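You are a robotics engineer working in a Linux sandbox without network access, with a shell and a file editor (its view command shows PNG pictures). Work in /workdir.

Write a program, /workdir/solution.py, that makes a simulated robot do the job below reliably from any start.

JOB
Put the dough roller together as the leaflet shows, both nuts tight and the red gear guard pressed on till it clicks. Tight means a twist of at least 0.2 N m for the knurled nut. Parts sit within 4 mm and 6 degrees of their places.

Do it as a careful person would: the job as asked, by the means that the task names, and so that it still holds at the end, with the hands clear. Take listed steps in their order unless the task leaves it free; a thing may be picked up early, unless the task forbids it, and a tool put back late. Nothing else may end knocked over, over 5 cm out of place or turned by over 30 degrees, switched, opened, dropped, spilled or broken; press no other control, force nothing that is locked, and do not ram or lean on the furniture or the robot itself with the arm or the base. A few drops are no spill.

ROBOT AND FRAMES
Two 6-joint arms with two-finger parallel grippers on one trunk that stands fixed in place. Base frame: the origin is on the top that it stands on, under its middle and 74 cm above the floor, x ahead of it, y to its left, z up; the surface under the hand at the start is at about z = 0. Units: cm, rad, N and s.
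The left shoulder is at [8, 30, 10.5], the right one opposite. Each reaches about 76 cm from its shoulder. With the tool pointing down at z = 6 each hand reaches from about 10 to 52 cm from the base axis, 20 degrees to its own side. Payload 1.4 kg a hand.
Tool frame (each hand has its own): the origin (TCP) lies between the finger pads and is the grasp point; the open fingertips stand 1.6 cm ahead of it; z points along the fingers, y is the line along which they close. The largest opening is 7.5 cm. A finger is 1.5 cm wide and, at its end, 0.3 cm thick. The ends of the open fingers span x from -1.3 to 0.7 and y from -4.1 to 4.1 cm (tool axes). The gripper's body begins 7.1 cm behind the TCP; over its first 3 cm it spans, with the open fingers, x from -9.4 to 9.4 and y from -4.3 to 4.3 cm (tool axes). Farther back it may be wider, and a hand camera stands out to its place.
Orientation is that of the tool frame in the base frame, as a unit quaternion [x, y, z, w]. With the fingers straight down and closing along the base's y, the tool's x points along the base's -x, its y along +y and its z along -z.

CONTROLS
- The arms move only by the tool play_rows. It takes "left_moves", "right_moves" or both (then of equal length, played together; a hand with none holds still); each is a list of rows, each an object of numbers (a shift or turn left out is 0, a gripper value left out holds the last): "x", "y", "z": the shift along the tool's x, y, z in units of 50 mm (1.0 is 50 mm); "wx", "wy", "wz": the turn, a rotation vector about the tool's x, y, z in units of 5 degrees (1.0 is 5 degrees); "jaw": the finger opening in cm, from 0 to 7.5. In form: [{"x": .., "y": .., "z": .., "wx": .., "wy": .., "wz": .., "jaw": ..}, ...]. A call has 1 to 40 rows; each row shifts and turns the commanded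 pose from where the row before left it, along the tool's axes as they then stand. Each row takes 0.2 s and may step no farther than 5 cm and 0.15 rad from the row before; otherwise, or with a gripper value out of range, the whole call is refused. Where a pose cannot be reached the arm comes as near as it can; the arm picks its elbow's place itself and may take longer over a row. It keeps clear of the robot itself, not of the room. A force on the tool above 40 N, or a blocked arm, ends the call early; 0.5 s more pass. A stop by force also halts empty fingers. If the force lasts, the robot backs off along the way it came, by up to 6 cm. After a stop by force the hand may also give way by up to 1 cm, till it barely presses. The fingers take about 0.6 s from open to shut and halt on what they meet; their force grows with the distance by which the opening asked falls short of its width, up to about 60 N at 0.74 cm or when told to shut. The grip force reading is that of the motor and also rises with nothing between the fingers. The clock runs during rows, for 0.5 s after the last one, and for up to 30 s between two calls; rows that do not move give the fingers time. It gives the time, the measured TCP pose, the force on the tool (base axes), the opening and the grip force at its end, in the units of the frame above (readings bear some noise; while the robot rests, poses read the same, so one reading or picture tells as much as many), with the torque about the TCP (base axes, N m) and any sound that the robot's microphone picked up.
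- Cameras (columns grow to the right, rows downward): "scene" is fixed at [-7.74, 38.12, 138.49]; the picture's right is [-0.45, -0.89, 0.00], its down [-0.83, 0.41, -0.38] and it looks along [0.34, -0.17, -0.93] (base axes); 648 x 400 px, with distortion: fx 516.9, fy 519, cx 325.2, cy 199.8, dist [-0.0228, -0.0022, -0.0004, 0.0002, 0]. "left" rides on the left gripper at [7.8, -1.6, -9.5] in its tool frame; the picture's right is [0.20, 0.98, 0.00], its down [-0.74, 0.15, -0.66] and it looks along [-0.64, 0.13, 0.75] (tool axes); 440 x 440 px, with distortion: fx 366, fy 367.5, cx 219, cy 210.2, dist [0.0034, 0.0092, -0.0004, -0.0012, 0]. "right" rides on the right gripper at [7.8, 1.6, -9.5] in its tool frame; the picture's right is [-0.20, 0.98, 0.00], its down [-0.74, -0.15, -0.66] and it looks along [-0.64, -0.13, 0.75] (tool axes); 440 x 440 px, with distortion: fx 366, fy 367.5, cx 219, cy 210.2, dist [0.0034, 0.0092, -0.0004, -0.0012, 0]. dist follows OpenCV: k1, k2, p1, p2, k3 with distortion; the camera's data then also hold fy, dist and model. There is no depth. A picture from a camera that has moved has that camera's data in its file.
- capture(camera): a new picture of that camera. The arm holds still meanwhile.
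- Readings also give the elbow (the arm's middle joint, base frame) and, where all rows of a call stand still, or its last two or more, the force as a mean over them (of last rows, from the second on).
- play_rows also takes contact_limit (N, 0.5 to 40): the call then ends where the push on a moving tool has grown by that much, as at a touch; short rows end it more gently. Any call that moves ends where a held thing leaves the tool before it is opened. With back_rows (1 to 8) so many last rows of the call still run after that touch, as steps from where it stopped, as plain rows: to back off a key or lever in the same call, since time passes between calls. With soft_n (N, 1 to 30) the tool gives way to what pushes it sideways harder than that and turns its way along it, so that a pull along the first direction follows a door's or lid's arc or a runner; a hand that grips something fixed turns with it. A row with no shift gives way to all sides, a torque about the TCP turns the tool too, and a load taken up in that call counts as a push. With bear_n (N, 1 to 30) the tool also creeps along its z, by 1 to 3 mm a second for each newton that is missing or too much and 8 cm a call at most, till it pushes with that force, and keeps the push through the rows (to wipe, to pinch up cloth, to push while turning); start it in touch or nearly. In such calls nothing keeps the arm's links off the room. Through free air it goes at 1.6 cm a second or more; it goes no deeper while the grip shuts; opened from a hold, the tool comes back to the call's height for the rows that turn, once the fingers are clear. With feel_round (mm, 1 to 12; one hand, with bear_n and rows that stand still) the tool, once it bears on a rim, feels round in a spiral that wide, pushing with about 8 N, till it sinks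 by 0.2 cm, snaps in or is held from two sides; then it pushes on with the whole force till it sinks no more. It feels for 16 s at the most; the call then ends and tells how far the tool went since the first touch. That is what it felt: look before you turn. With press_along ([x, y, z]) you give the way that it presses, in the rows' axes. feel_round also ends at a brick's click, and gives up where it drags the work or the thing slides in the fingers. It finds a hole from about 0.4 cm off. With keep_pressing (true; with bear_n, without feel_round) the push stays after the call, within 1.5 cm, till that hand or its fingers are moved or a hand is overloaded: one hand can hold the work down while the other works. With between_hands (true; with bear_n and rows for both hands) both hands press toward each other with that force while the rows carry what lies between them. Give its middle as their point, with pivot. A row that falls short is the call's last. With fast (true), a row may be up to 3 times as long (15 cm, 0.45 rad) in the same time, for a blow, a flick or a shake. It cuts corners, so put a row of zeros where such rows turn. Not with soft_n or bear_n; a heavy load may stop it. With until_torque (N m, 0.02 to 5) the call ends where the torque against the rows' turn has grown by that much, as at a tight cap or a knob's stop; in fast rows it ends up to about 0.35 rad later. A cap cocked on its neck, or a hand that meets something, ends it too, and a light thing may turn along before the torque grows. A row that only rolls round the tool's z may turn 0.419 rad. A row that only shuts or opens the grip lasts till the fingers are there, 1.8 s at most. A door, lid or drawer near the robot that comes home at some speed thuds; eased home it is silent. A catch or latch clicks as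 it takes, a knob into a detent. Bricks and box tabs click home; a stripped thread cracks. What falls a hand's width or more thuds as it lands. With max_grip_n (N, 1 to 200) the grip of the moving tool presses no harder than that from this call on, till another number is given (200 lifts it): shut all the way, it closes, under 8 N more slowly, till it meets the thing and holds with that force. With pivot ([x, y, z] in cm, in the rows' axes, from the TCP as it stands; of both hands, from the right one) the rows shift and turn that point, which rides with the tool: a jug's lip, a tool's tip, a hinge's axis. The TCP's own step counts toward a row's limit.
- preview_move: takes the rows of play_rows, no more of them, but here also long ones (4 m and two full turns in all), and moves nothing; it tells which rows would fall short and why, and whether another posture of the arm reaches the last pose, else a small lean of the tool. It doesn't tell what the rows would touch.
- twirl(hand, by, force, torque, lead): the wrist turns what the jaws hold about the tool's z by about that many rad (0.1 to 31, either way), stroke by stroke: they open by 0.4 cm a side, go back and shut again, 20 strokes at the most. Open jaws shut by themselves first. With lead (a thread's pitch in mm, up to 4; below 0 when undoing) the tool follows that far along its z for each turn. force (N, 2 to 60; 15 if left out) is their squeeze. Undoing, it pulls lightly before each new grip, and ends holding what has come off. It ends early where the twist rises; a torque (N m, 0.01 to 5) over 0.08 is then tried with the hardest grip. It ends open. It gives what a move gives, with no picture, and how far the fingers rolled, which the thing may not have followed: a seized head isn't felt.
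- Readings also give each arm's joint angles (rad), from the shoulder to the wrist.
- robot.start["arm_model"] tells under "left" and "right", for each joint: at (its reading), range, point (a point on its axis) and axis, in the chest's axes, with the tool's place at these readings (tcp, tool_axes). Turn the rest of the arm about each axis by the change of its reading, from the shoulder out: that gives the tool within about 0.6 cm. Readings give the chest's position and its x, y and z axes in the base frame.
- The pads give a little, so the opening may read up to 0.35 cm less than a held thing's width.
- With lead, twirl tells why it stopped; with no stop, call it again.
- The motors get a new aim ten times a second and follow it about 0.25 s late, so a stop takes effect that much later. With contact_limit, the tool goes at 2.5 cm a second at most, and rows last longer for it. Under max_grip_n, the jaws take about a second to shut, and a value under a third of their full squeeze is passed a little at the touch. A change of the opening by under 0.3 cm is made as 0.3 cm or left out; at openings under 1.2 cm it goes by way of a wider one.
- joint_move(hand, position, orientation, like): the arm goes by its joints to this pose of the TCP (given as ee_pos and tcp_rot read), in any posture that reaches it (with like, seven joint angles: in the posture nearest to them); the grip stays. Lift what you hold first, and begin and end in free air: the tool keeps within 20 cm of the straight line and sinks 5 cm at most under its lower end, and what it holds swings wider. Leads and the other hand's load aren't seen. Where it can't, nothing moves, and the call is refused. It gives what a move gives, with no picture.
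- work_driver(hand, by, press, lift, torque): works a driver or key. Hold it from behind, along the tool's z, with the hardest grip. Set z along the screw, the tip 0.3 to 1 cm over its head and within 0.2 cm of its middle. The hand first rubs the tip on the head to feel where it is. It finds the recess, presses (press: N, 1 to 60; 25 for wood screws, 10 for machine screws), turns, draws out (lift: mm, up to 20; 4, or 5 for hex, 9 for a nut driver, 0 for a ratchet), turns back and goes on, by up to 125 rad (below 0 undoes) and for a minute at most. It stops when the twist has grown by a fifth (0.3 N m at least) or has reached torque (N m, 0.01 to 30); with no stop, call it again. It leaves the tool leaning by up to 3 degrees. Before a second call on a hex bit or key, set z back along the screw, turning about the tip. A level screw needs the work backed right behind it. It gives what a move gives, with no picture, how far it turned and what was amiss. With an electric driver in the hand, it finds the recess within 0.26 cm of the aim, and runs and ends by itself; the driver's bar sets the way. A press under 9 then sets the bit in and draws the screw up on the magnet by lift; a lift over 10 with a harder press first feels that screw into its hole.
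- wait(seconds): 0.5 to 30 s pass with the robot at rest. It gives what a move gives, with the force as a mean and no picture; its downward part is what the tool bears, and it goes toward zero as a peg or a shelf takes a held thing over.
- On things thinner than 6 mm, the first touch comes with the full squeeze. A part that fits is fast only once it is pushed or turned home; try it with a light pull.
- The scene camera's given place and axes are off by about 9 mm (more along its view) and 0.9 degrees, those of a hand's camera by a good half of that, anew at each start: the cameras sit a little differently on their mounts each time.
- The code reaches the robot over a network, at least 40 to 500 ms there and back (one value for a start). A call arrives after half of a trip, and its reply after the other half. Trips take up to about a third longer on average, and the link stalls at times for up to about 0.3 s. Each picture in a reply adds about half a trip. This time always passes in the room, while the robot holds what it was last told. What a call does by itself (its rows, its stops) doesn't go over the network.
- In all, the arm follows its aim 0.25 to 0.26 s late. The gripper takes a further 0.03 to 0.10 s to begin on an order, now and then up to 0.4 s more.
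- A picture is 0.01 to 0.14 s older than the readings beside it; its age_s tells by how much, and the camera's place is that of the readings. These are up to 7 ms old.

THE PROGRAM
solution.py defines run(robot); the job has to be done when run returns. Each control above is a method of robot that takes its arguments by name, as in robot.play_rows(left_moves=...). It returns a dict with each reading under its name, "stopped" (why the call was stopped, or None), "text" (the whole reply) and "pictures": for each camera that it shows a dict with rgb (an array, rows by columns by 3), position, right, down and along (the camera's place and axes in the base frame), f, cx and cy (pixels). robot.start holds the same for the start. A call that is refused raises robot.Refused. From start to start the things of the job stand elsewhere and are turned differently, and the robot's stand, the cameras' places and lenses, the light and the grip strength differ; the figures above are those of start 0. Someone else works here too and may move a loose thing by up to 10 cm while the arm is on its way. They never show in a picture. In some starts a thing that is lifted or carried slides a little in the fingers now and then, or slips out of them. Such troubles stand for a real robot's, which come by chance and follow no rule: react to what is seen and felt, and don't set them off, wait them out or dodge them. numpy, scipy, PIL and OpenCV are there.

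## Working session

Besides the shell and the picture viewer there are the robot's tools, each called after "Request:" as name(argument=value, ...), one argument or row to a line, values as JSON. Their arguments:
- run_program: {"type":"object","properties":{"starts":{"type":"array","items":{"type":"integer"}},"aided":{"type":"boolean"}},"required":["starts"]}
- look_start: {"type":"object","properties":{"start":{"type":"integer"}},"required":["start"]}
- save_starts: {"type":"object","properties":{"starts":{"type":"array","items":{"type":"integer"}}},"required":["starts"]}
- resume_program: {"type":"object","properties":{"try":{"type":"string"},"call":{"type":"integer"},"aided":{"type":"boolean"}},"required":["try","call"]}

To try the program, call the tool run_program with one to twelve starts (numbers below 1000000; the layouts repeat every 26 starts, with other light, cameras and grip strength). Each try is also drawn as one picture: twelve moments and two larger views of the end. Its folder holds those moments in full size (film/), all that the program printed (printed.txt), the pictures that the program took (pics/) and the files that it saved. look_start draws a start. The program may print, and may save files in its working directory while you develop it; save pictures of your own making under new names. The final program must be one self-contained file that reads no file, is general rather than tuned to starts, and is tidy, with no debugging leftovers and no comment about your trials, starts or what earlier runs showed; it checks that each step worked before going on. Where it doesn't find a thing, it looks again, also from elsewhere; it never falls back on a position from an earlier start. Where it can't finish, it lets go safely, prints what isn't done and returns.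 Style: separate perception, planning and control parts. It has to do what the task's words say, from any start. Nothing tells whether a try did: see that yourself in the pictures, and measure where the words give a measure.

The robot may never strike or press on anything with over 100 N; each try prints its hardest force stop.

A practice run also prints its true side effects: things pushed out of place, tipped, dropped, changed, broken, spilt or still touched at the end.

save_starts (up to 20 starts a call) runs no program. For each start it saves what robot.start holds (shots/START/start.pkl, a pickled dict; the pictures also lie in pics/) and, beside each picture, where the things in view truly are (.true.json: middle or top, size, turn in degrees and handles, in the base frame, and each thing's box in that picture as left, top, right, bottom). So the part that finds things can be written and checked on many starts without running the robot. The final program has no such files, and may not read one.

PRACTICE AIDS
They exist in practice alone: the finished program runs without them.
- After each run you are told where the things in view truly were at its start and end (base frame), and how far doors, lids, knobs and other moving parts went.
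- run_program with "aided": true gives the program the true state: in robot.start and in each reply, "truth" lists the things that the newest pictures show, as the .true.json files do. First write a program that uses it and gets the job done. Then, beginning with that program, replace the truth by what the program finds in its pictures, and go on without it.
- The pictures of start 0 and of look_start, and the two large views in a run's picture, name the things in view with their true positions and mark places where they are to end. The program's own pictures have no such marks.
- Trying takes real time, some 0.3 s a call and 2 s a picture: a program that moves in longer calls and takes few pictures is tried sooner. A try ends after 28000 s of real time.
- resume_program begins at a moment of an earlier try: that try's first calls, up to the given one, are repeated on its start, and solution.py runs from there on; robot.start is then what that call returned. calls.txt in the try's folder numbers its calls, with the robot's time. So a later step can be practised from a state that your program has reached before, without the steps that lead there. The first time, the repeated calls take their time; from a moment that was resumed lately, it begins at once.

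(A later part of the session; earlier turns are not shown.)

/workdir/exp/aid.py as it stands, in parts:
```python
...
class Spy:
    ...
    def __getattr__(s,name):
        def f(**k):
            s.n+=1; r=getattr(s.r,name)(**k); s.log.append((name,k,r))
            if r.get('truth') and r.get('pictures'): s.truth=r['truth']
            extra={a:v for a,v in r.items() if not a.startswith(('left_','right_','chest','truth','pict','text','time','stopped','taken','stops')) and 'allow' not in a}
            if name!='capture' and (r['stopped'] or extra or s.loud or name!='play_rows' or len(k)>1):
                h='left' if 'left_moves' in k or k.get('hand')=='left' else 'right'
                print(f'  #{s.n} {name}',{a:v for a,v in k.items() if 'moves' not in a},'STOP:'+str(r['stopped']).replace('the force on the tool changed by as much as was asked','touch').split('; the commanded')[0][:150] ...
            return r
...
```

```bash
cd /workdir && grep -v " held \|follow" runs/022_start0/log.txt | sed 's/frame \[.*//; s/.press_along.: [^]]*\]//; s/play_rows //; s/hand out of reach, approached as far as the arm can//; s/(1 is at the shoulder)//; s/  */ /g'| cut -c1-170 | sed -n '8,80p'; grep " held " runs/022_start0/log.txt | tail -22 | sed -n '1p;2p;3p;8p;15p;22p'
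```

```text
 #31 thing guard 0.66 [ 31.66 32. -0.01 0.81 0.25 111.39]
 #33 thing guard 0.75 [ 31.63 32.11 -0.01 0.88 0.17 111.57]
 #35 {'contact_limit': 12} [33.4, 32.48, 11.75] F [-0.5, 0.7, 2.8] M [-0.04, 0.06, 0.0] o 7.41 
 #40 off [ 0.34 0.18 0.34 0.17 -0.6 0.31] 
 #41 {} [38.94, 17.41, 14.61] F [1.4, -0.1, 0.6] M [-0.01, 0.04, 0.01] o 5.5 
 #42 off [-0.04 -0.14 0.1 0.59 -0.28 0.1 ] 
 #43 off [ 2.56 -0.14 0.1 0.57 -0.17 0.13] 
 #44 {} [36.49, 17.34, 14.33] F [4.1, -1.4, 1.2] M [0.01, 0.04, -0.03] o 5.5 
 #45 off [-0.02 -0.02 -0.26 0.22 0.76 -0.11] 
 #46 {} [36.17, 17.44, 13.42] F [0.0, 0.0, -1.2] M [0.03, 0.02, 0.01] o 5.5 
 #47 off [-0.13 -0.05 0.64 0.05 -0.62 -0.1 ] 
 TRUE [([10.0, -0.1, 7.9], 0, 0)]
 #48 {'bear_n': 8, } [36.0, 17.48, 12.9] F [1.1, 0.2, 8.4] M [0.09, 0.07, 0.01] o 5.5 
 #49 off [-0.08 0.03 0.19 -0.08 -1.68 0.13] 
 TRUE [([10.0, -0.0, 7.5], 0, 1)]
 #50 {'bear_n': 16, } [35.94, 17.49, 12.74] F [4.1, -2.8, 17.0] M [0.97, 0.59, -0.03] o 5.5 {'heard': 'snap'}
 #51 off [-0.24 -0.02 0.18 -0.41 -1.4 0.05] 
 TRUE [([9.9, -0.0, 7.4], 0, 2)]
 #52 {} [35.94, 17.48, 11.1] F [-1.6, 0.6, 0.5] M [0.08, 0.05, -0.04] o 6.4 
 #53 {} [36.11, 17.55, 14.68] F [-1.9, 0.1, -1.5] M [0.01, -0.06, 0.01] o 6.4 
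 TRUE [([10.1, -0.0, 7.4], 0, 0)]
== plate left 0.1 True [ -5.6 0.13 2.32 127.28 -127.28 0. ] # 56
 #59 thing plate 0.67 [ 54.6 12.88 0.04 1.26 0.44 -12.42]
 #61 thing plate 0.75 [ 54.63 12.87 0.29 0.44 -0.22 -12.59]
 #63 {'contact_limit': 12} [50.96, 13.47, 3.03] F [1.4, -1.0, 1.4] M [0.05, 0.05, -0.01] o 2.22 
 #68 off [ 0.57 0.47 0.01 0.5 -0.47 0.12] 
 #70 off [-0.07 0.09 -0.07 -0.11 -0.07 -0.41] 
 #72 off [-0.2 -0.29 1.39 -0.99 -0.03 0.09] 
 #74 off [ 0.04 0.06 0.69 -0.1 -0.1 -0.06] 
 #75 {'contact_limit': 8} [31.49, 9.57, 10.19] F [2.2, 0.6, 3.1] M [0.06, 0.15, -0.08] o 0.31 
 #76 off [-0.11 -0.02 0.2 -0.22 0.16 -0.26] 
 TRUE [([-0.1, -6.7, 8.3], 0, 0)]
== plate right 3.3 True [ -5.6 -0.71 2.42 -110.4 110.4 29.58] # 81
== plate right 3.4 True [ -5.6 -0.71 2.42 -110.4 110.4 29.58] # 90
setback the right arm fell short
== plate right 3.4 True [ -5.6 -0.71 2.42 -110.4 110.4 29.58] # 96
 #100 thing plate 0.76 [ 59.74 -12.64 -0.02 -0.53 -0.59 -73.5 ]
 #102 thing plate 0.76 [ 59.71 -12.57 0.05 -0.39 -0.67 -73.48]
 #104 {'contact_limit': 12} [58.08, -7.87, 2.59] F [6.0, 3.8, 0.7] M [-0.06, 0.06, -0.01] o 2.22 
 #110 off [ 0.14 -0.34 0.79 -0.66 -0.72 -0.59] 
 #112 off [ 0.04 -0.12 0.4 -0.51 -0.81 -0.52] 
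 #114 off [ 0.11 0.01 2.04 0.86 -0.71 0.22] 
 #116 off [ 0.02 -0.04 2.08 1.11 -0.68 0.12] 
 #118 off [ 0.14 0.38 2.1 1.99 -0.64 -0.11] 
 #120 off [-0.14 -0.07 2.08 0.72 -0.62 0.21] 
 #122 off [-0.04 -0.07 2.1 0.58 -0.54 0.16] 
 #124 off [ 0.16 0.4 2.12 1.6 -0.64 -0.5 ] 
 #126 off [-0.04 -0.07 2.11 0.39 -0.59 -0.31] 
 #128 off [ 0.05 -0.11 2.12 0.45 -0.62 0.01] 
 #130 off [ 0.27 0.41 2.18 1.51 -0.66 -0.22] 
 #132 off [ 0.03 0.01 2.11 0.32 -0.6 -0.07] 
 #134 off [-0.01 0.03 2.11 0.34 -0.62 -0.09] 
 #136 off [ 0.15 0.28 2.12 1.25 -0.67 -0.18] 
 #138 off [-0.09 -0.29 2.13 -0.1 -0.56 0.01] 
 #140 off [-0.05 0.23 2.09 0.41 -0.83 -0.39] 
 #142 off [ 0.29 0.3 2.13 1.06 -0.75 0.02] 
 #144 off [ 0.12 -0.12 2.09 -0.19 -0.64 0.29] 
Traceback (most recent call last):
 File "solution.py", line 1705, in run
 side,th,seat=fetch(job,st); job.sink(side,seat,st.gate[2])
 ~~~~~~~~^^^^^^^^^^^^^^^^^^^^^^
 File "solution.py", line 1551, in sink
 raise Setback('the %s does not go in' % hold.thing.kind.name)
<run_path>.Setback: the plate does not go in

  #72 held 0.73 [   0.21   -5.63    2.43  126.99 -127.13   -2.04]
  #74 held 0.70 [   0.25   -5.63    2.44  126.78 -126.57   -2.1 ]
  #76 held 0.68 [   0.23   -5.62    2.45  126.97 -126.77   -2.08]
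  #116 held 0.76 [   1.31   -5.52    1.57  110.08 -108.    -32.89]
  #130 held 0.75 [   1.38   -5.49    1.45  109.65 -107.61  -33.28]
  #144 held 0.76 [   1.32   -5.52    1.44  109.83 -107.87  -33.97]
```

```bash
cd /workdir && wc -l src/*.py exp/*.py dev/*.py && ls runs | tail -30
```

```text
   240 src/a_geometry.py
    93 src/b_kinematics.py
   202 src/c_parts.py
   217 src/d_edges.py
    66 src/e_calibration.py
    38 src/f_world.py
    83 src/g_sight.py
   213 src/h_space.py
   158 src/i_grips.py
   115 src/j_arms.py
   170 src/k_job.py
    95 exp/aid.py
    19 exp/e1.py
    17 exp/e10.py
    15 exp/e11.py
    29 exp/e12.py
    26 exp/e13.py
    25 exp/e14.py
    20 exp/e15.py
    22 exp/e16.py
    17 exp/e17.py
    12 exp/e2.py
    31 exp/e3.py
    28 exp/e4.py
    20 exp/e5.py
    30 exp/e6.py
    39 exp/e7.py
    31 exp/e8.py
    23 exp/e9.py
    37 dev/base0.py
   119 dev/base1.py
    31 dev/c1.py
     8 dev/c2.py
    31 dev/c3.py
    37 dev/c4.py
    16 dev/c5.py
    44 dev/c6.py
   107 dev/fit0.py
    33 dev/kin0.py
    54 dev/lib.py
    69 dev/m_finger.py
    26 dev/m_frame.py
    56 dev/m_parts.py
    11 dev/mont.py
     9 dev/n1.py
     9 dev/n2.py
    29 dev/n3.py
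    10 dev/n4.py
    29 dev/plan.py
    38 dev/reach.py
    15 dev/zoom.py
  2912 total
011_start28
011_start33
011_start35
011_start38
011_start42
011_start49
011_start50
011_start57
012_start1
012_start13
012_start16
013_start1
013_start13
014_start13
014_start23
014_start3
014_start5
014_start9
015_start0
015_start15
015_start17
015_start3
016_start15
017_start15
018_start15
019_start15
020_start15
021_start15
022_start0
022_start15
```

```bash
cd /workdir && cat src/a_geometry.py src/b_kinematics.py src/c_parts.py
```

```text
"""Assembles the dough roller as its leaflet shows.

Lengths are in cm, angles in rad, forces in N. A pose is a 4 x 4 matrix.
"""
import functools
import itertools
from dataclasses import dataclass, field

import cv2
import numpy as np
from scipy.optimize import least_squares, linear_sum_assignment
from scipy.sparse.csgraph import dijkstra
from scipy.spatial import ConvexHull, cKDTree
from scipy.spatial.transform import Rotation

# ======================================================================================
# Geometry
# ======================================================================================

UP = np.array([0.0, 0.0, 1.0])
DEG = np.pi / 180


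def rot_x(a):
    c, s = np.cos(a), np.sin(a)
    return np.array([[1, 0, 0], [0, c, -s], [0, s, c]])


def rot_y(a):
    c, s = np.cos(a), np.sin(a)
    return np.array([[c, 0, s], [0, 1, 0], [-s, 0, c]])


def rot_z(a):
    c, s = np.cos(a), np.sin(a)
    return np.array([[c, -s, 0], [s, c, 0], [0, 0, 1]])


def rot_of(vector):
    return cv2.Rodrigues(np.asarray(vector, float))[0]


def rotvec(R):
    return Rotation.from_matrix(R).as_rotvec()


def pose(position=(0, 0, 0), R=None):
    T = np.eye(4)
    T[:3, 3] = position
    if R is not None:
        T[:3, :3] = R
    return T


def flat_pose(x, y, yaw, z=0.0):
    return pose((x, y, z), rot_z(yaw))


def inv(T):
    return pose(-T[:3, :3].T @ T[:3, 3], T[:3, :3].T)


def apply(T, points):
    return np.asarray(points, float) @ T[:3, :3].T + T[:3, 3]


def shifted(T, shift):
    return pose(T[:3, 3] + shift, T[:3, :3])


def nudged(T, step):
    """T moved by a shift and a rotation vector, both in its own axes."""
    return T @ pose(step[:3], rot_of(step[3:]))


def step_to(A, B):
    """The step that nudges A into B."""
    D = inv(A) @ B
    return np.r_[D[:3, 3], rotvec(D[:3, :3])]


def blend(A, B, t):
    return nudged(A, t * step_to(A, B))


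def distance(A, B):
    step = step_to(A, B)
    return np.linalg.norm(step[:3]), np.linalg.norm(step[3:])


def yaw_of(T):
    return np.arctan2(T[1, 0], T[0, 0])


def tilt_of(T):
    return np.arccos(np.clip(T[2, 2], -1, 1))


def wrapped(angle, period=2 * np.pi):
    return (angle + period / 2) % period - period / 2


def unit(v):
    return v / np.maximum(np.linalg.norm(v, axis=-1, keepdims=True), 1e-12)


def orthonormal(M):
    U, _, V = np.linalg.svd(M)
    return U @ V


class Solid:
    """A convex body between two rings of corners; a smooth one has no edges along its side."""

    def __init__(self, low, high, paint, smooth=False):
        self.low, self.high = np.array(low, float), np.array(high, float)
        self.paint, self.smooth = paint, smooth
        self.corners = np.vstack([self.low, self.high])
        self.middle = self.corners.mean(0)
        self.radius = np.linalg.norm(self.corners - self.middle, axis=1).max()
        ahead_low, ahead_high = np.roll(self.low, -1, 0), np.roll(self.high, -1, 0)
        sides = np.cross(ahead_high - self.low, self.high - ahead_low)
        ends = [np.cross(ring, np.roll(ring, -1, 0)).sum(0) for ring in (self.low, self.high)]
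        anchors = np.vstack([(self.low + ahead_high) / 2, self.low[:1], self.high[:1]])
        normals = unit(np.vstack([sides] + ends))
        self.normals = normals * np.sign(((anchors - self.middle) * normals).sum(1))[:, None]
        self.offsets = (self.corners @ self.normals.T).max(0)

    def depth(self, points):
        """How far the points lie outside (below 0: inside)."""
        return (points @ self.normals.T - self.offsets).max(-1)

    def entry(self, eye, rays):
        """The multiple of each ray at which it enters, or infinity."""
        gap = self.offsets - self.normals @ eye
        rate = rays @ self.normals.T
        rate = np.where(np.abs(rate) < 1e-12, 1e-12, rate)
        t = gap / rate
        enter = np.where(rate < 0, t, -np.inf).max(1)
        leave = np.where(rate > 0, t, np.inf).min(1)
        return np.where((enter < leave) & (leave > 0), enter, np.inf)

    def moved(self, T):
        return Solid(apply(T, self.low), apply(T, self.high), self.paint, self.smooth)


def ring(outline, axis, at):
    return np.insert(np.array(outline, float), axis, at, axis=1)


def prism(outline, axis, start, end, paint):
    return Solid(ring(outline, axis, start), ring(outline, axis, end), paint)


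def box(xs, ys, zs, paint):
    return prism([(xs[0], ys[0]), (xs[1], ys[0]), (xs[1], ys[1]), (xs[0], ys[1])], 2, *zs, paint)


def circle(centre, radius, sides=24):
    a = np.arange(sides) * 2 * np.pi / sides
    return np.array(centre) + radius * np.c_[np.cos(a), np.sin(a)]


def rod(centre, radius, axis, start, end, paint, end_radius=None, sides=24):
    return Solid(ring(circle(centre, radius, sides), axis, start),
                 ring(circle(centre, end_radius or radius, sides), axis, end), paint, smooth=True)


class Shape:
    """A rigid body made of convex solids, with points spread along the edges that a picture shows."""

    def __init__(self, solids, marks=(), spacing=0.15, like=None):
        self.solids = solids
        self.corners = np.vstack([s.corners for s in solids])
        self.low, self.high = self.corners.min(0), self.corners.max(0)
        self.middle = (self.low + self.high) / 2
        self.radius = np.linalg.norm(self.corners - self.middle, axis=1).max()
        starts, ends, sides, drawn = [], [], [], []
        for s in solids:
            count = len(s.low)
            starts += [s.low, s.high, s.low]
            ends += [np.roll(s.low, -1, 0), np.roll(s.high, -1, 0), s.high]
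            beside = np.stack([np.roll(s.normals[:count], 1, 0), s.normals[:count]], 1)
            sides += [np.zeros((2 * count, 2, 3)), beside * s.smooth]
            drawn += [False] * (3 * count)
        for outline in marks:
            starts.append(outline)
            ends.append(np.roll(outline, -1, 0))
            sides.append(np.zeros((len(outline), 2, 3)))
            drawn += [True] * len(outline)
        starts, ends, sides = np.vstack(starts), np.vstack(ends), np.vstack(sides)
        spans = ends - starts
        if like is None:
            counts = np.maximum(1, np.round(np.linalg.norm(spans, axis=1) / spacing)).astype(int)
            edge = np.repeat(np.arange(len(counts)), counts)
            share = np.concatenate([(np.arange(n) + 0.5) / n for n in counts])
            true = np.array(drawn)[edge] | self._on_edge(
                starts[edge] + share[:, None] * spans[edge], unit(spans[edge]), sides[edge].any((1, 2)))
            self.edge, self.share = edge[true], share[true]
        else:
            self.edge, self.share = like.edge, like.share
        self.points = starts[self.edge] + self.share[:, None] * spans[self.edge]
        self.tangents = unit(spans[self.edge])
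        self.sides = sides[self.edge]
        self.smooth = self.sides.any((1, 2))

    def _on_edge(self, points, tangents, smooth):
        """False where an edge of one solid is buried in the body or lies in a flat face of it."""
        u = unit(np.cross(tangents, [0.31, 0.57, 0.76]))
        v = np.cross(tangents, u)
        inside = np.zeros(len(points), int)
        for a in np.arange(16) * np.pi / 8:
            inside += self.depth(points + 0.01 * (np.cos(a) * u + np.sin(a) * v)) < 0
        return (inside < 15) & (smooth | (inside != 8))

    def depth(self, points):
        return np.min([s.depth(points) for s in self.solids], 0)

    def cast(self, eye, rays):
        """For each ray from the eye, the multiple at which it meets the body, and which solid it meets."""
        nearest, which = np.full(len(rays), np.inf), np.full(len(rays), -1)
        ways = unit(rays)
        for k, s in enumerate(self.solids):
            to = s.middle - eye
            near = np.flatnonzero(to @ to - (ways @ to) ** 2 < s.radius ** 2)
            if len(near):
                t = s.entry(eye, rays[near])
                closer = t < nearest[near]
                nearest[near[closer]], which[near[closer]] = t[closer], k
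        return nearest, which

    def hides(self, eye, points, slack=0.0):
        rays = points - eye
        return self.cast(eye, rays)[0] < 1 - slack / np.linalg.norm(rays, axis=1)

    def seen_from(self, eye):
        """The indices of the edge points that the body itself leaves in view."""
        facing = np.einsum('nij,nj->ni', self.sides, self.points - eye)
        index = np.flatnonzero(~self.smooth | (facing[:, 0] * facing[:, 1] < 0))
        return index[~self.hides(eye, self.points[index], 0.05)]


# ======================================================================================
# The robot's build
# ======================================================================================

SIDES = {'left': 1, 'right': -1}
JOINT_RANGE = np.array([[-2.58, 3.01], [-1.53, 2.05], [0.035, 3.05], [-1.535, 1.535], [0.035, 3.1], [-2.059, 2.059]])
UPPER_ARM, FOREARM, WRIST = 26.4, np.array([24.5, 0.0, 6.0]), 7.4
HAND = np.array([-4.4, 0.0, -16.63])
DOWN = np.diag([-1.0, 1.0, -1.0])
FULL_OPENING = 7.5
FINGERTIP = 1.64


def other_side(side):
    return 'left' if side == 'right' else 'right'


def shoulder(side):
    return np.array([6.0, 30.0 * SIDES[side], 10.495])


def turns(axis, angles):
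    """A stack of rotations about one of the three axes."""
    c, s = np.cos(angles), np.sin(angles)
    R = np.zeros(np.shape(angles) + (3, 3))
    i, j = (axis + 1) % 3, (axis + 2) % 3
    R[..., axis, axis], R[..., i, i], R[..., j, j], R[..., j, i], R[..., i, j] = 1, c, c, s, -s
    return R


def chain(side, q):
    """The tool's pose and the places of shoulder, elbow and the two wrist joints, for one or many postures."""
    q, s = np.moveaxis(np.asarray(q, float), -1, 0), SIDES[side]
    R = turns(2, -s * q[0])
    joints = [shoulder(side) + R @ [2.0, 0, 0]]
    for angle, link in ((q[1], [0, 0, UPPER_ARM]), (q[2] - np.pi / 2, FOREARM), (q[3] - np.pi / 2, [0, 0, -WRIST])):
        R = R @ turns(1, angle)
        joints.append(joints[-1] + R @ link)
    R = R @ turns(0, s * (q[4] - np.pi / 2)) @ turns(2, s * q[5])
    T = np.zeros(R.shape[:-2] + (4, 4))
    T[..., :3, :3], T[..., :3, 3], T[..., 3, 3] = R @ DOWN, joints[-1] + R @ HAND, 1
    return T, np.stack(joints, -2)


def tool_at(side, q):
    return chain(side, q)[0]


def posture_for(side, T):
    """The joint angles for one or many tool poses; not a number where the arm is too short."""
    s, R = SIDES[side], T[..., :3, :3] @ DOWN
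    wrist = T[..., :3, 3] - R @ HAND - shoulder(side)
    bearing = np.arctan2(wrist[..., 1], wrist[..., 0])
    R = turns(2, -bearing) @ R
    roll = -np.arcsin(np.clip(R[..., 1, 2], -1, 1))
    pitch, spin = np.arctan2(R[..., 0, 2], R[..., 2, 2]), np.arctan2(R[..., 1, 0], R[..., 1, 1])
    out = np.hypot(wrist[..., 0], wrist[..., 1]) - 2 + WRIST * np.sin(pitch)
    up = wrist[..., 2] + WRIST * np.cos(pitch)
    fore = np.linalg.norm(FOREARM)
    cosine = (out ** 2 + up ** 2 - UPPER_ARM ** 2 - fore ** 2) / (2 * UPPER_ARM * fore)
    bend = np.arccos(np.where(np.abs(cosine) <= 1, cosine, np.nan))
    lean = np.arctan2(out, up) - np.arctan2(fore * np.sin(bend), UPPER_ARM + fore * np.cos(bend))
    elbow = bend + np.arctan2(FOREARM[2], FOREARM[0])
    return np.stack([-s * bearing, lean, elbow, pitch + np.pi - lean - elbow, np.pi / 2 + s * roll, s * spin], -1)


def leeway(q):
    """How far a posture is from the nearest end of a joint's range."""
    return np.nan_to_num(np.minimum(q - JOINT_RANGE[:, 0], JOINT_RANGE[:, 1] - q).min(-1), nan=-1.0)


def pointing(yaw, pitch=0.0):
    """The tool's axes with the fingers down, leaning by the pitch toward the yaw's direction."""
    return rot_z(yaw) @ DOWN @ rot_y(-pitch)


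# Sections through a finger: z, its two bounds in x, and its inner and outer face beyond half the opening.
FINGER_SECTIONS = np.array([
    [1.64, -0.405, 0.662, 0.0, 0.28], [0.5, -1.473, 0.667, 0.0, 0.49], [-0.8, -2.627, 0.671, 0.063, 0.697],
    [-2.0, -3.725, 0.676, 0.142, 1.137], [-3.2, -4.803, 0.681, 0.214, 1.651], [-4.4, -6.553, 0.685, 0.299, 2.141],
    [-5.5, -8.583, 0.69, 0.225, 2.653]])


@functools.lru_cache(200)
def fingers(opening):
    solids = []
    for s in (-1, 1):
        rings = [ring([(x, s * (opening / 2 + y)) for x, y in ((x0, y0), (x1, y0), (x1, y1), (x0, y1))], 2, z)
                 for z, x0, x1, y0, y1 in FINGER_SECTIONS]
        solids += [Solid(low, high, 'hand') for low, high in zip(rings, rings[1:])]
    return Shape(solids, spacing=0.12)


# ======================================================================================
# The things on the table, and the leaflet's steps
# ======================================================================================

BOTH = (-1, 1)
UPRIGHT_X, UPRIGHT_TOP, STUD_Y, STUD_TOP, SLOT_FLOOR = 7.1, 11.19, -2.5, 13.8, 4.5
WING_TOP, PLATE_Y, PLATE_PIN_TOP, BASE_TOP, BLOCK_TOP = 7.39, 6.61, 8.6, 1.4, 2.8
NUT_WIDTH, NUT_PILOT, NUT_PITCH = 2.7, 0.6, 0.1
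HALF_TURN = pose(R=rot_z(np.pi))


@dataclass(eq=False)
class Grip:
    """The tool's pose in a part's axes, the part's width there, and how much the grip is disliked."""
    pose: np.ndarray
    width: float
    cost: float


@dataclass(eq=False)
class Kind:
    """`twins` are the turns that leave it looking the same, `rests` the ways it can lie on the table,
    and `behind` is what stands unseen behind it."""
    name: str
    shape: Shape
    count: int = 1
    twins: list = field(default_factory=lambda: [np.eye(4)])
    rests: list = field(default_factory=lambda: [np.eye(4)])
    grips: list = field(default_factory=list)
    round_about: int = None
    behind: list = field(default_factory=list)

    @property
    def bulk(self):
        """The solids to keep clear of."""
        return self.shape.solids + self.behind

    def twin_nearest(self, T, other):
        """The pose that looks like T and is turned most like the other pose."""
        if self.round_about is None:
            return max((T @ twin for twin in self.twins), key=lambda t: np.trace(t[:3, :3].T @ other[:3, :3]))
        D = T[:3, :3].T @ other[:3, :3]
        i, j = (self.round_about + 1) % 3, (self.round_about + 2) % 3
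        return T @ pose(R=turns(self.round_about, np.arctan2(D[j, i] - D[i, j], D[i, i] + D[j, j])))


def lying(shape, *rotations):
    return [pose((0, 0, -(shape.corners @ R.T)[:, 2].min()), R) for R in rotations]


def grips_at(tip, across, toward, width, cost=0.0, pitches=(0, 10, 20, 30, 40, -10, -20)):
    """Grips that close along `across` with the fingertips at `tip`, pointing about along `toward`."""
    grips = []
    across, toward = np.array(across, float), np.array(toward, float)
    for s, pitch in itertools.product(BOTH, pitches):
        R = np.c_[np.cross(s * across, toward), s * across, toward] @ rot_y(-pitch * DEG)
        point = np.array(tip) - toward * 0.5 * abs(np.sin(pitch * DEG))
        grips.append(Grip(pose(point - R @ [0.13, 0, FINGERTIP], R), width, cost + (pitch / 20) ** 2 + (pitch < 0) * 0.3))
    return grips


X, Y, Z = np.eye(3)


def frame_kind():
    solids = [box((-9.89, 12.39), (-8.39, 8.39), (0.16, 1.38), 'blue'), box((9.0, 11.04), (-2.15, 2.15), (1.38, BLOCK_TOP), 'red')]
    for x in (-UPRIGHT_X, UPRIGHT_X):
        xs = (x - 0.776, x + 0.776)
        solids += [box(xs, (-3.565, 3.565), (1.38, 4.48), 'blue'),
                   rod((x, STUD_Y), 0.26, 2, UPRIGHT_TOP, STUD_TOP, 'steel', sides=12),
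                   rod((x, -STUD_Y), 0.26, 2, UPRIGHT_TOP, 12.2, 'steel', sides=12)]
        for s in BOTH:
            wing = [(s * 3.565, 4.07), (s * 3.565, WING_TOP), (s * 8.775, WING_TOP), (s * 8.775, 6.7)]
            solids += [box(xs, (s * 1.338, s * 3.565), (4.48, UPRIGHT_TOP), 'blue'), prism(wing, 0, *xs, 'blue'),
                       rod((x, s * PLATE_Y), 0.26, 2, WING_TOP, PLATE_PIN_TOP, 'steel', sides=12)]
    label = ring([(-5.04, -8.03), (5.04, -8.03), (5.04, -6.0), (-5.04, -6.0)], 2, 1.38)
    return Kind('frame', Shape(solids, [label], 0.25))


def bearing_kind(name, height, paint, tips):
    floor, solids = height - 1.44, []
    for xs, half in (((-1.2, -0.89), 1.79), ((-0.89, 0.89), 1.23), ((0.89, 1.2), 1.79)):
        solids.append(box(xs, (-half, half), (0.04, floor), paint))
        for s in BOTH:
            outline = [(0.675, floor), (half, floor), (half, height - 0.03), (0.855, height - 0.03), (0.675, height - 0.36)]
            solids.append(prism(np.array(outline) * [s, 1], 0, *xs, paint))
    shape = Shape(solids, spacing=0.1)
    grips = [grip for y, z, cost in tips for grip in grips_at((0, y, z), X, -Z, 2.4, cost)]
    return Kind(name, shape, 2, [np.eye(4), HALF_TURN], lying(shape, np.eye(3)), grips)


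def roll_kind(name, wheel):
    solids = [rod((0, 0), 2.0, 0, -5.68, 5.68, 'steel', sides=32), rod((0, 0), 2.2, 0, 9.4, 10.4, 'white'),
              rod((0, 0), 0.6, 0, -11.7 if wheel else -8.6, 9.4, 'steel', sides=16)]
    if wheel:
        solids.append(rod((0, 0), 3.92, 0, -12.75, -11.7, 'black', sides=32))
    grips = [grip for x in (0, -1.2, 1.2, -2.4, 2.4) for grip in grips_at((x, 0, -1.0), Y, -Z, 4.0, 0.25 * x * x)]
    twins = [pose(R=rot_x(a * DEG)) for a in (0, 15, -15, 30, -30, 45, -45)]
    return Kind(name, Shape(solids), 1, twins, [pose((0, 0, 4.6))], grips, round_about=0)


def cap_kind():
    holes = [ring(circle((0, s * STUD_Y), 0.378, 16), 2, 1.2) for s in BOTH]
    shape = Shape([box((-0.89, 0.89), (-3.785, 3.785), (0, 1.2), 'steel')], holes, 0.1)
    grips = [grip for y, cost in ((STUD_Y, 0), (-STUD_Y, 0.5)) for grip in grips_at((0, y, 0.2), X, -Z, 1.8, cost)]
    return Kind('cap', shape, 2, [np.eye(4), HALF_TURN], lying(shape, np.eye(3)), grips)


def nut_kind():
    solids = [rod((0, 0), 0.75, 2, 0, 0.62, 'brass'), rod((0, 0), 1.394, 2, 0.62, 1.57, 'brass', sides=32),
              rod((0, 0), 0.837, 2, 1.69, 1.7, 'steel')]
    shape = Shape(solids, [ring(circle((0, 0), 0.327), 2, 1.7)], 0.08)
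    twins = [pose(R=rot_z(a * DEG)) for a in range(0, 360, 20)]
    return Kind('nut', shape, 2, twins, lying(shape, np.eye(3)), grips_at((0, 0, 0.35), Y, -Z, NUT_WIDTH)[:7], round_about=2)


def guard_kind():
    shape = Shape([box((0.99, 1.23), (-2.77, 2.77), (0, 11.88), 'red'), box((-1.23, 1.23), (-2.77, 2.77), (11.64, 11.88), 'red')]
                  + [box((-1.23, 1.23), (s * 2.53, s * 2.77), (0, 11.88), 'red') for s in BOTH])
    grips = [grip for x, z, cost in ((0.2, 9.6, 0), (0.6, 10.4, 0.5), (0.2, 8.0, 0.5))
             for grip in grips_at((x, 0, z), Y, -Z, 5.6, cost, range(-70, 50, 10))]
    return Kind('guard', shape, 1, rests=lying(shape, np.eye(3)), grips=grips)


def plate_kind():
    holes = [ring(circle((s * UPRIGHT_X, 0), 0.39, 16), 2, 0.48) for s in BOTH]
    shape = Shape([box((-8, 8), (-2.5, 2.5), (0.02, 0.48), 'white')]
                  + [box((s * 5.41, s * 5.78), (-2.5, 2.5), (0.48, 1.68), 'white') for s in BOTH], holes)
    grips = [grip for x in (0, -1.5, 1.5) for grip in grips_at((x, 0, 0.04), Y, -Z, 5.0, 0.6 + 0.3 * x * x)]
    grips += [grip for s in BOTH for y in (0, -1.0, 1.0, -2.0, 2.0) for grip in grips_at((s * 5.6, y, 0.68), X, -Z, 0.4, 0.3 * y * y)]
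    return Kind('plate', shape, 2, [np.eye(4), HALF_TURN], lying(shape, np.eye(3)), grips)


def roll_rest_kind():
    solids = [box((-8.5, 8.5), (-6, 6), (0, 0.4), 'brown')]
    for x, y in itertools.product((-6.9, 6.9), (-4.5, 4.5)):
        solids.append(box((x - 0.5, x + 0.5), (y - 1.2, y + 1.2), (0.4, 4.0), 'brown'))
        solids += [box((x - 0.5, x + 0.5), (y + s * 0.7, y + s * 1.2), (4.0, 4.8), 'brown') for s in BOTH]
    return Kind('roll rest', Shape(solids, spacing=0.3), twins=[np.eye(4), HALF_TURN])


def plate_rest_kind():
    solids = [box((s * 3.5, s * 4.5), (-7.2, 7.2), (0, 1.2), 'brown') for s in BOTH] + [box((-3.5, 3.5), (-0.5, 0.5), (0, 0.8), 'brown')]
    return Kind('plate rest', Shape(solids, spacing=0.3), twins=[np.eye(4), HALF_TURN])


def leaflet_kind():
    sheet = prism([(0, 0), (0.6, 0), (13.6, 26.5), (13, 26.7)], 0, -21, 21, 'white')
    return Kind('leaflet', Shape([sheet], spacing=0.6), behind=[box((-150, 150), (18, 40), (0, 150), 'wall')])


FRAME, CAP, NUT, GUARD, PLATE = frame_kind(), cap_kind(), nut_kind(), guard_kind(), plate_kind()
SHORT_BEARING = bearing_kind('short bearing', 2.4, 'brass', [(0, 0.22, 0), (1.2, 0.9, 1.0), (-1.2, 0.9, 1.0)])
TALL_BEARING = bearing_kind('tall bearing', 4.2, 'black', [(0, 1.7, 0)])
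PLAIN_ROLL, WHEEL_ROLL = roll_kind('plain roll', False), roll_kind('handwheel roll', True)
ROLL_REST, PLATE_REST, LEAFLET = roll_rest_kind(), plate_rest_kind(), leaflet_kind()
ROLLING_PIN = Kind('rolling pin', Shape([rod((0, 2.75), 2.75, 0, -13, 13, 'wood'), rod((0, 2.75), 1.3, 0, -21, 21, 'wood')], spacing=0.5))


@dataclass(eq=False)
class Step:
    """A part's place in the frame's axes. `way` holds the shifts from that place, in their order, through
    which the part comes to it; at the `gate` shift, the last free one, it is lined up."""
    kind: Kind
    seat: np.ndarray
    way: list

    @property
    def gate(self):
        return self.way[-1]


def straight_down(kind, x, y, z, free_at, *higher):
    return Step(kind, pose((x, y, z)), [UP * (level - z) for level in (*higher, free_at)])


def leaflet_steps():
    """The steps in the leaflet's order; those within one list may come in either order."""
    ends = (-UPRIGHT_X, UPRIGHT_X)
    return [
        [straight_down(SHORT_BEARING, x, 0, SLOT_FLOOR, UPRIGHT_TOP + 0.45) for x in ends],
        [straight_down(PLAIN_ROLL, 0, 0, SLOT_FLOOR + 1.56, SLOT_FLOOR + 4.6, UPRIGHT_TOP + 1.2)],
        [straight_down(TALL_BEARING, x, 0, SLOT_FLOOR + 2.4, UPRIGHT_TOP + 0.45) for x in ends],
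        [straight_down(WHEEL_ROLL, 0, 0, SLOT_FLOOR + 5.76, UPRIGHT_TOP + 1.9)],
        [straight_down(CAP, x, 0, UPRIGHT_TOP, STUD_TOP + 0.4) for x in ends],
        [straight_down(NUT, x, STUD_Y, UPRIGHT_TOP + 1.2, STUD_TOP + 0.4) for x in ends],
        [Step(GUARD, pose((10.3, 0, BASE_TOP)), [np.array([2.6, 0, 1.8]), np.array([0, 0, 1.8])])],
        [straight_down(PLATE, 0, s * PLATE_Y, WING_TOP, PLATE_PIN_TOP + 0.45) for s in BOTH]]


@dataclass(eq=False)
class Thing:
    """Something on the table. `exact` tells that a hand's camera has measured it since it last moved."""
    kind: Kind
    pose: np.ndarray
    exact: bool = False

    @property
    def middle(self):
        return apply(self.pose, self.kind.shape.middle)
```

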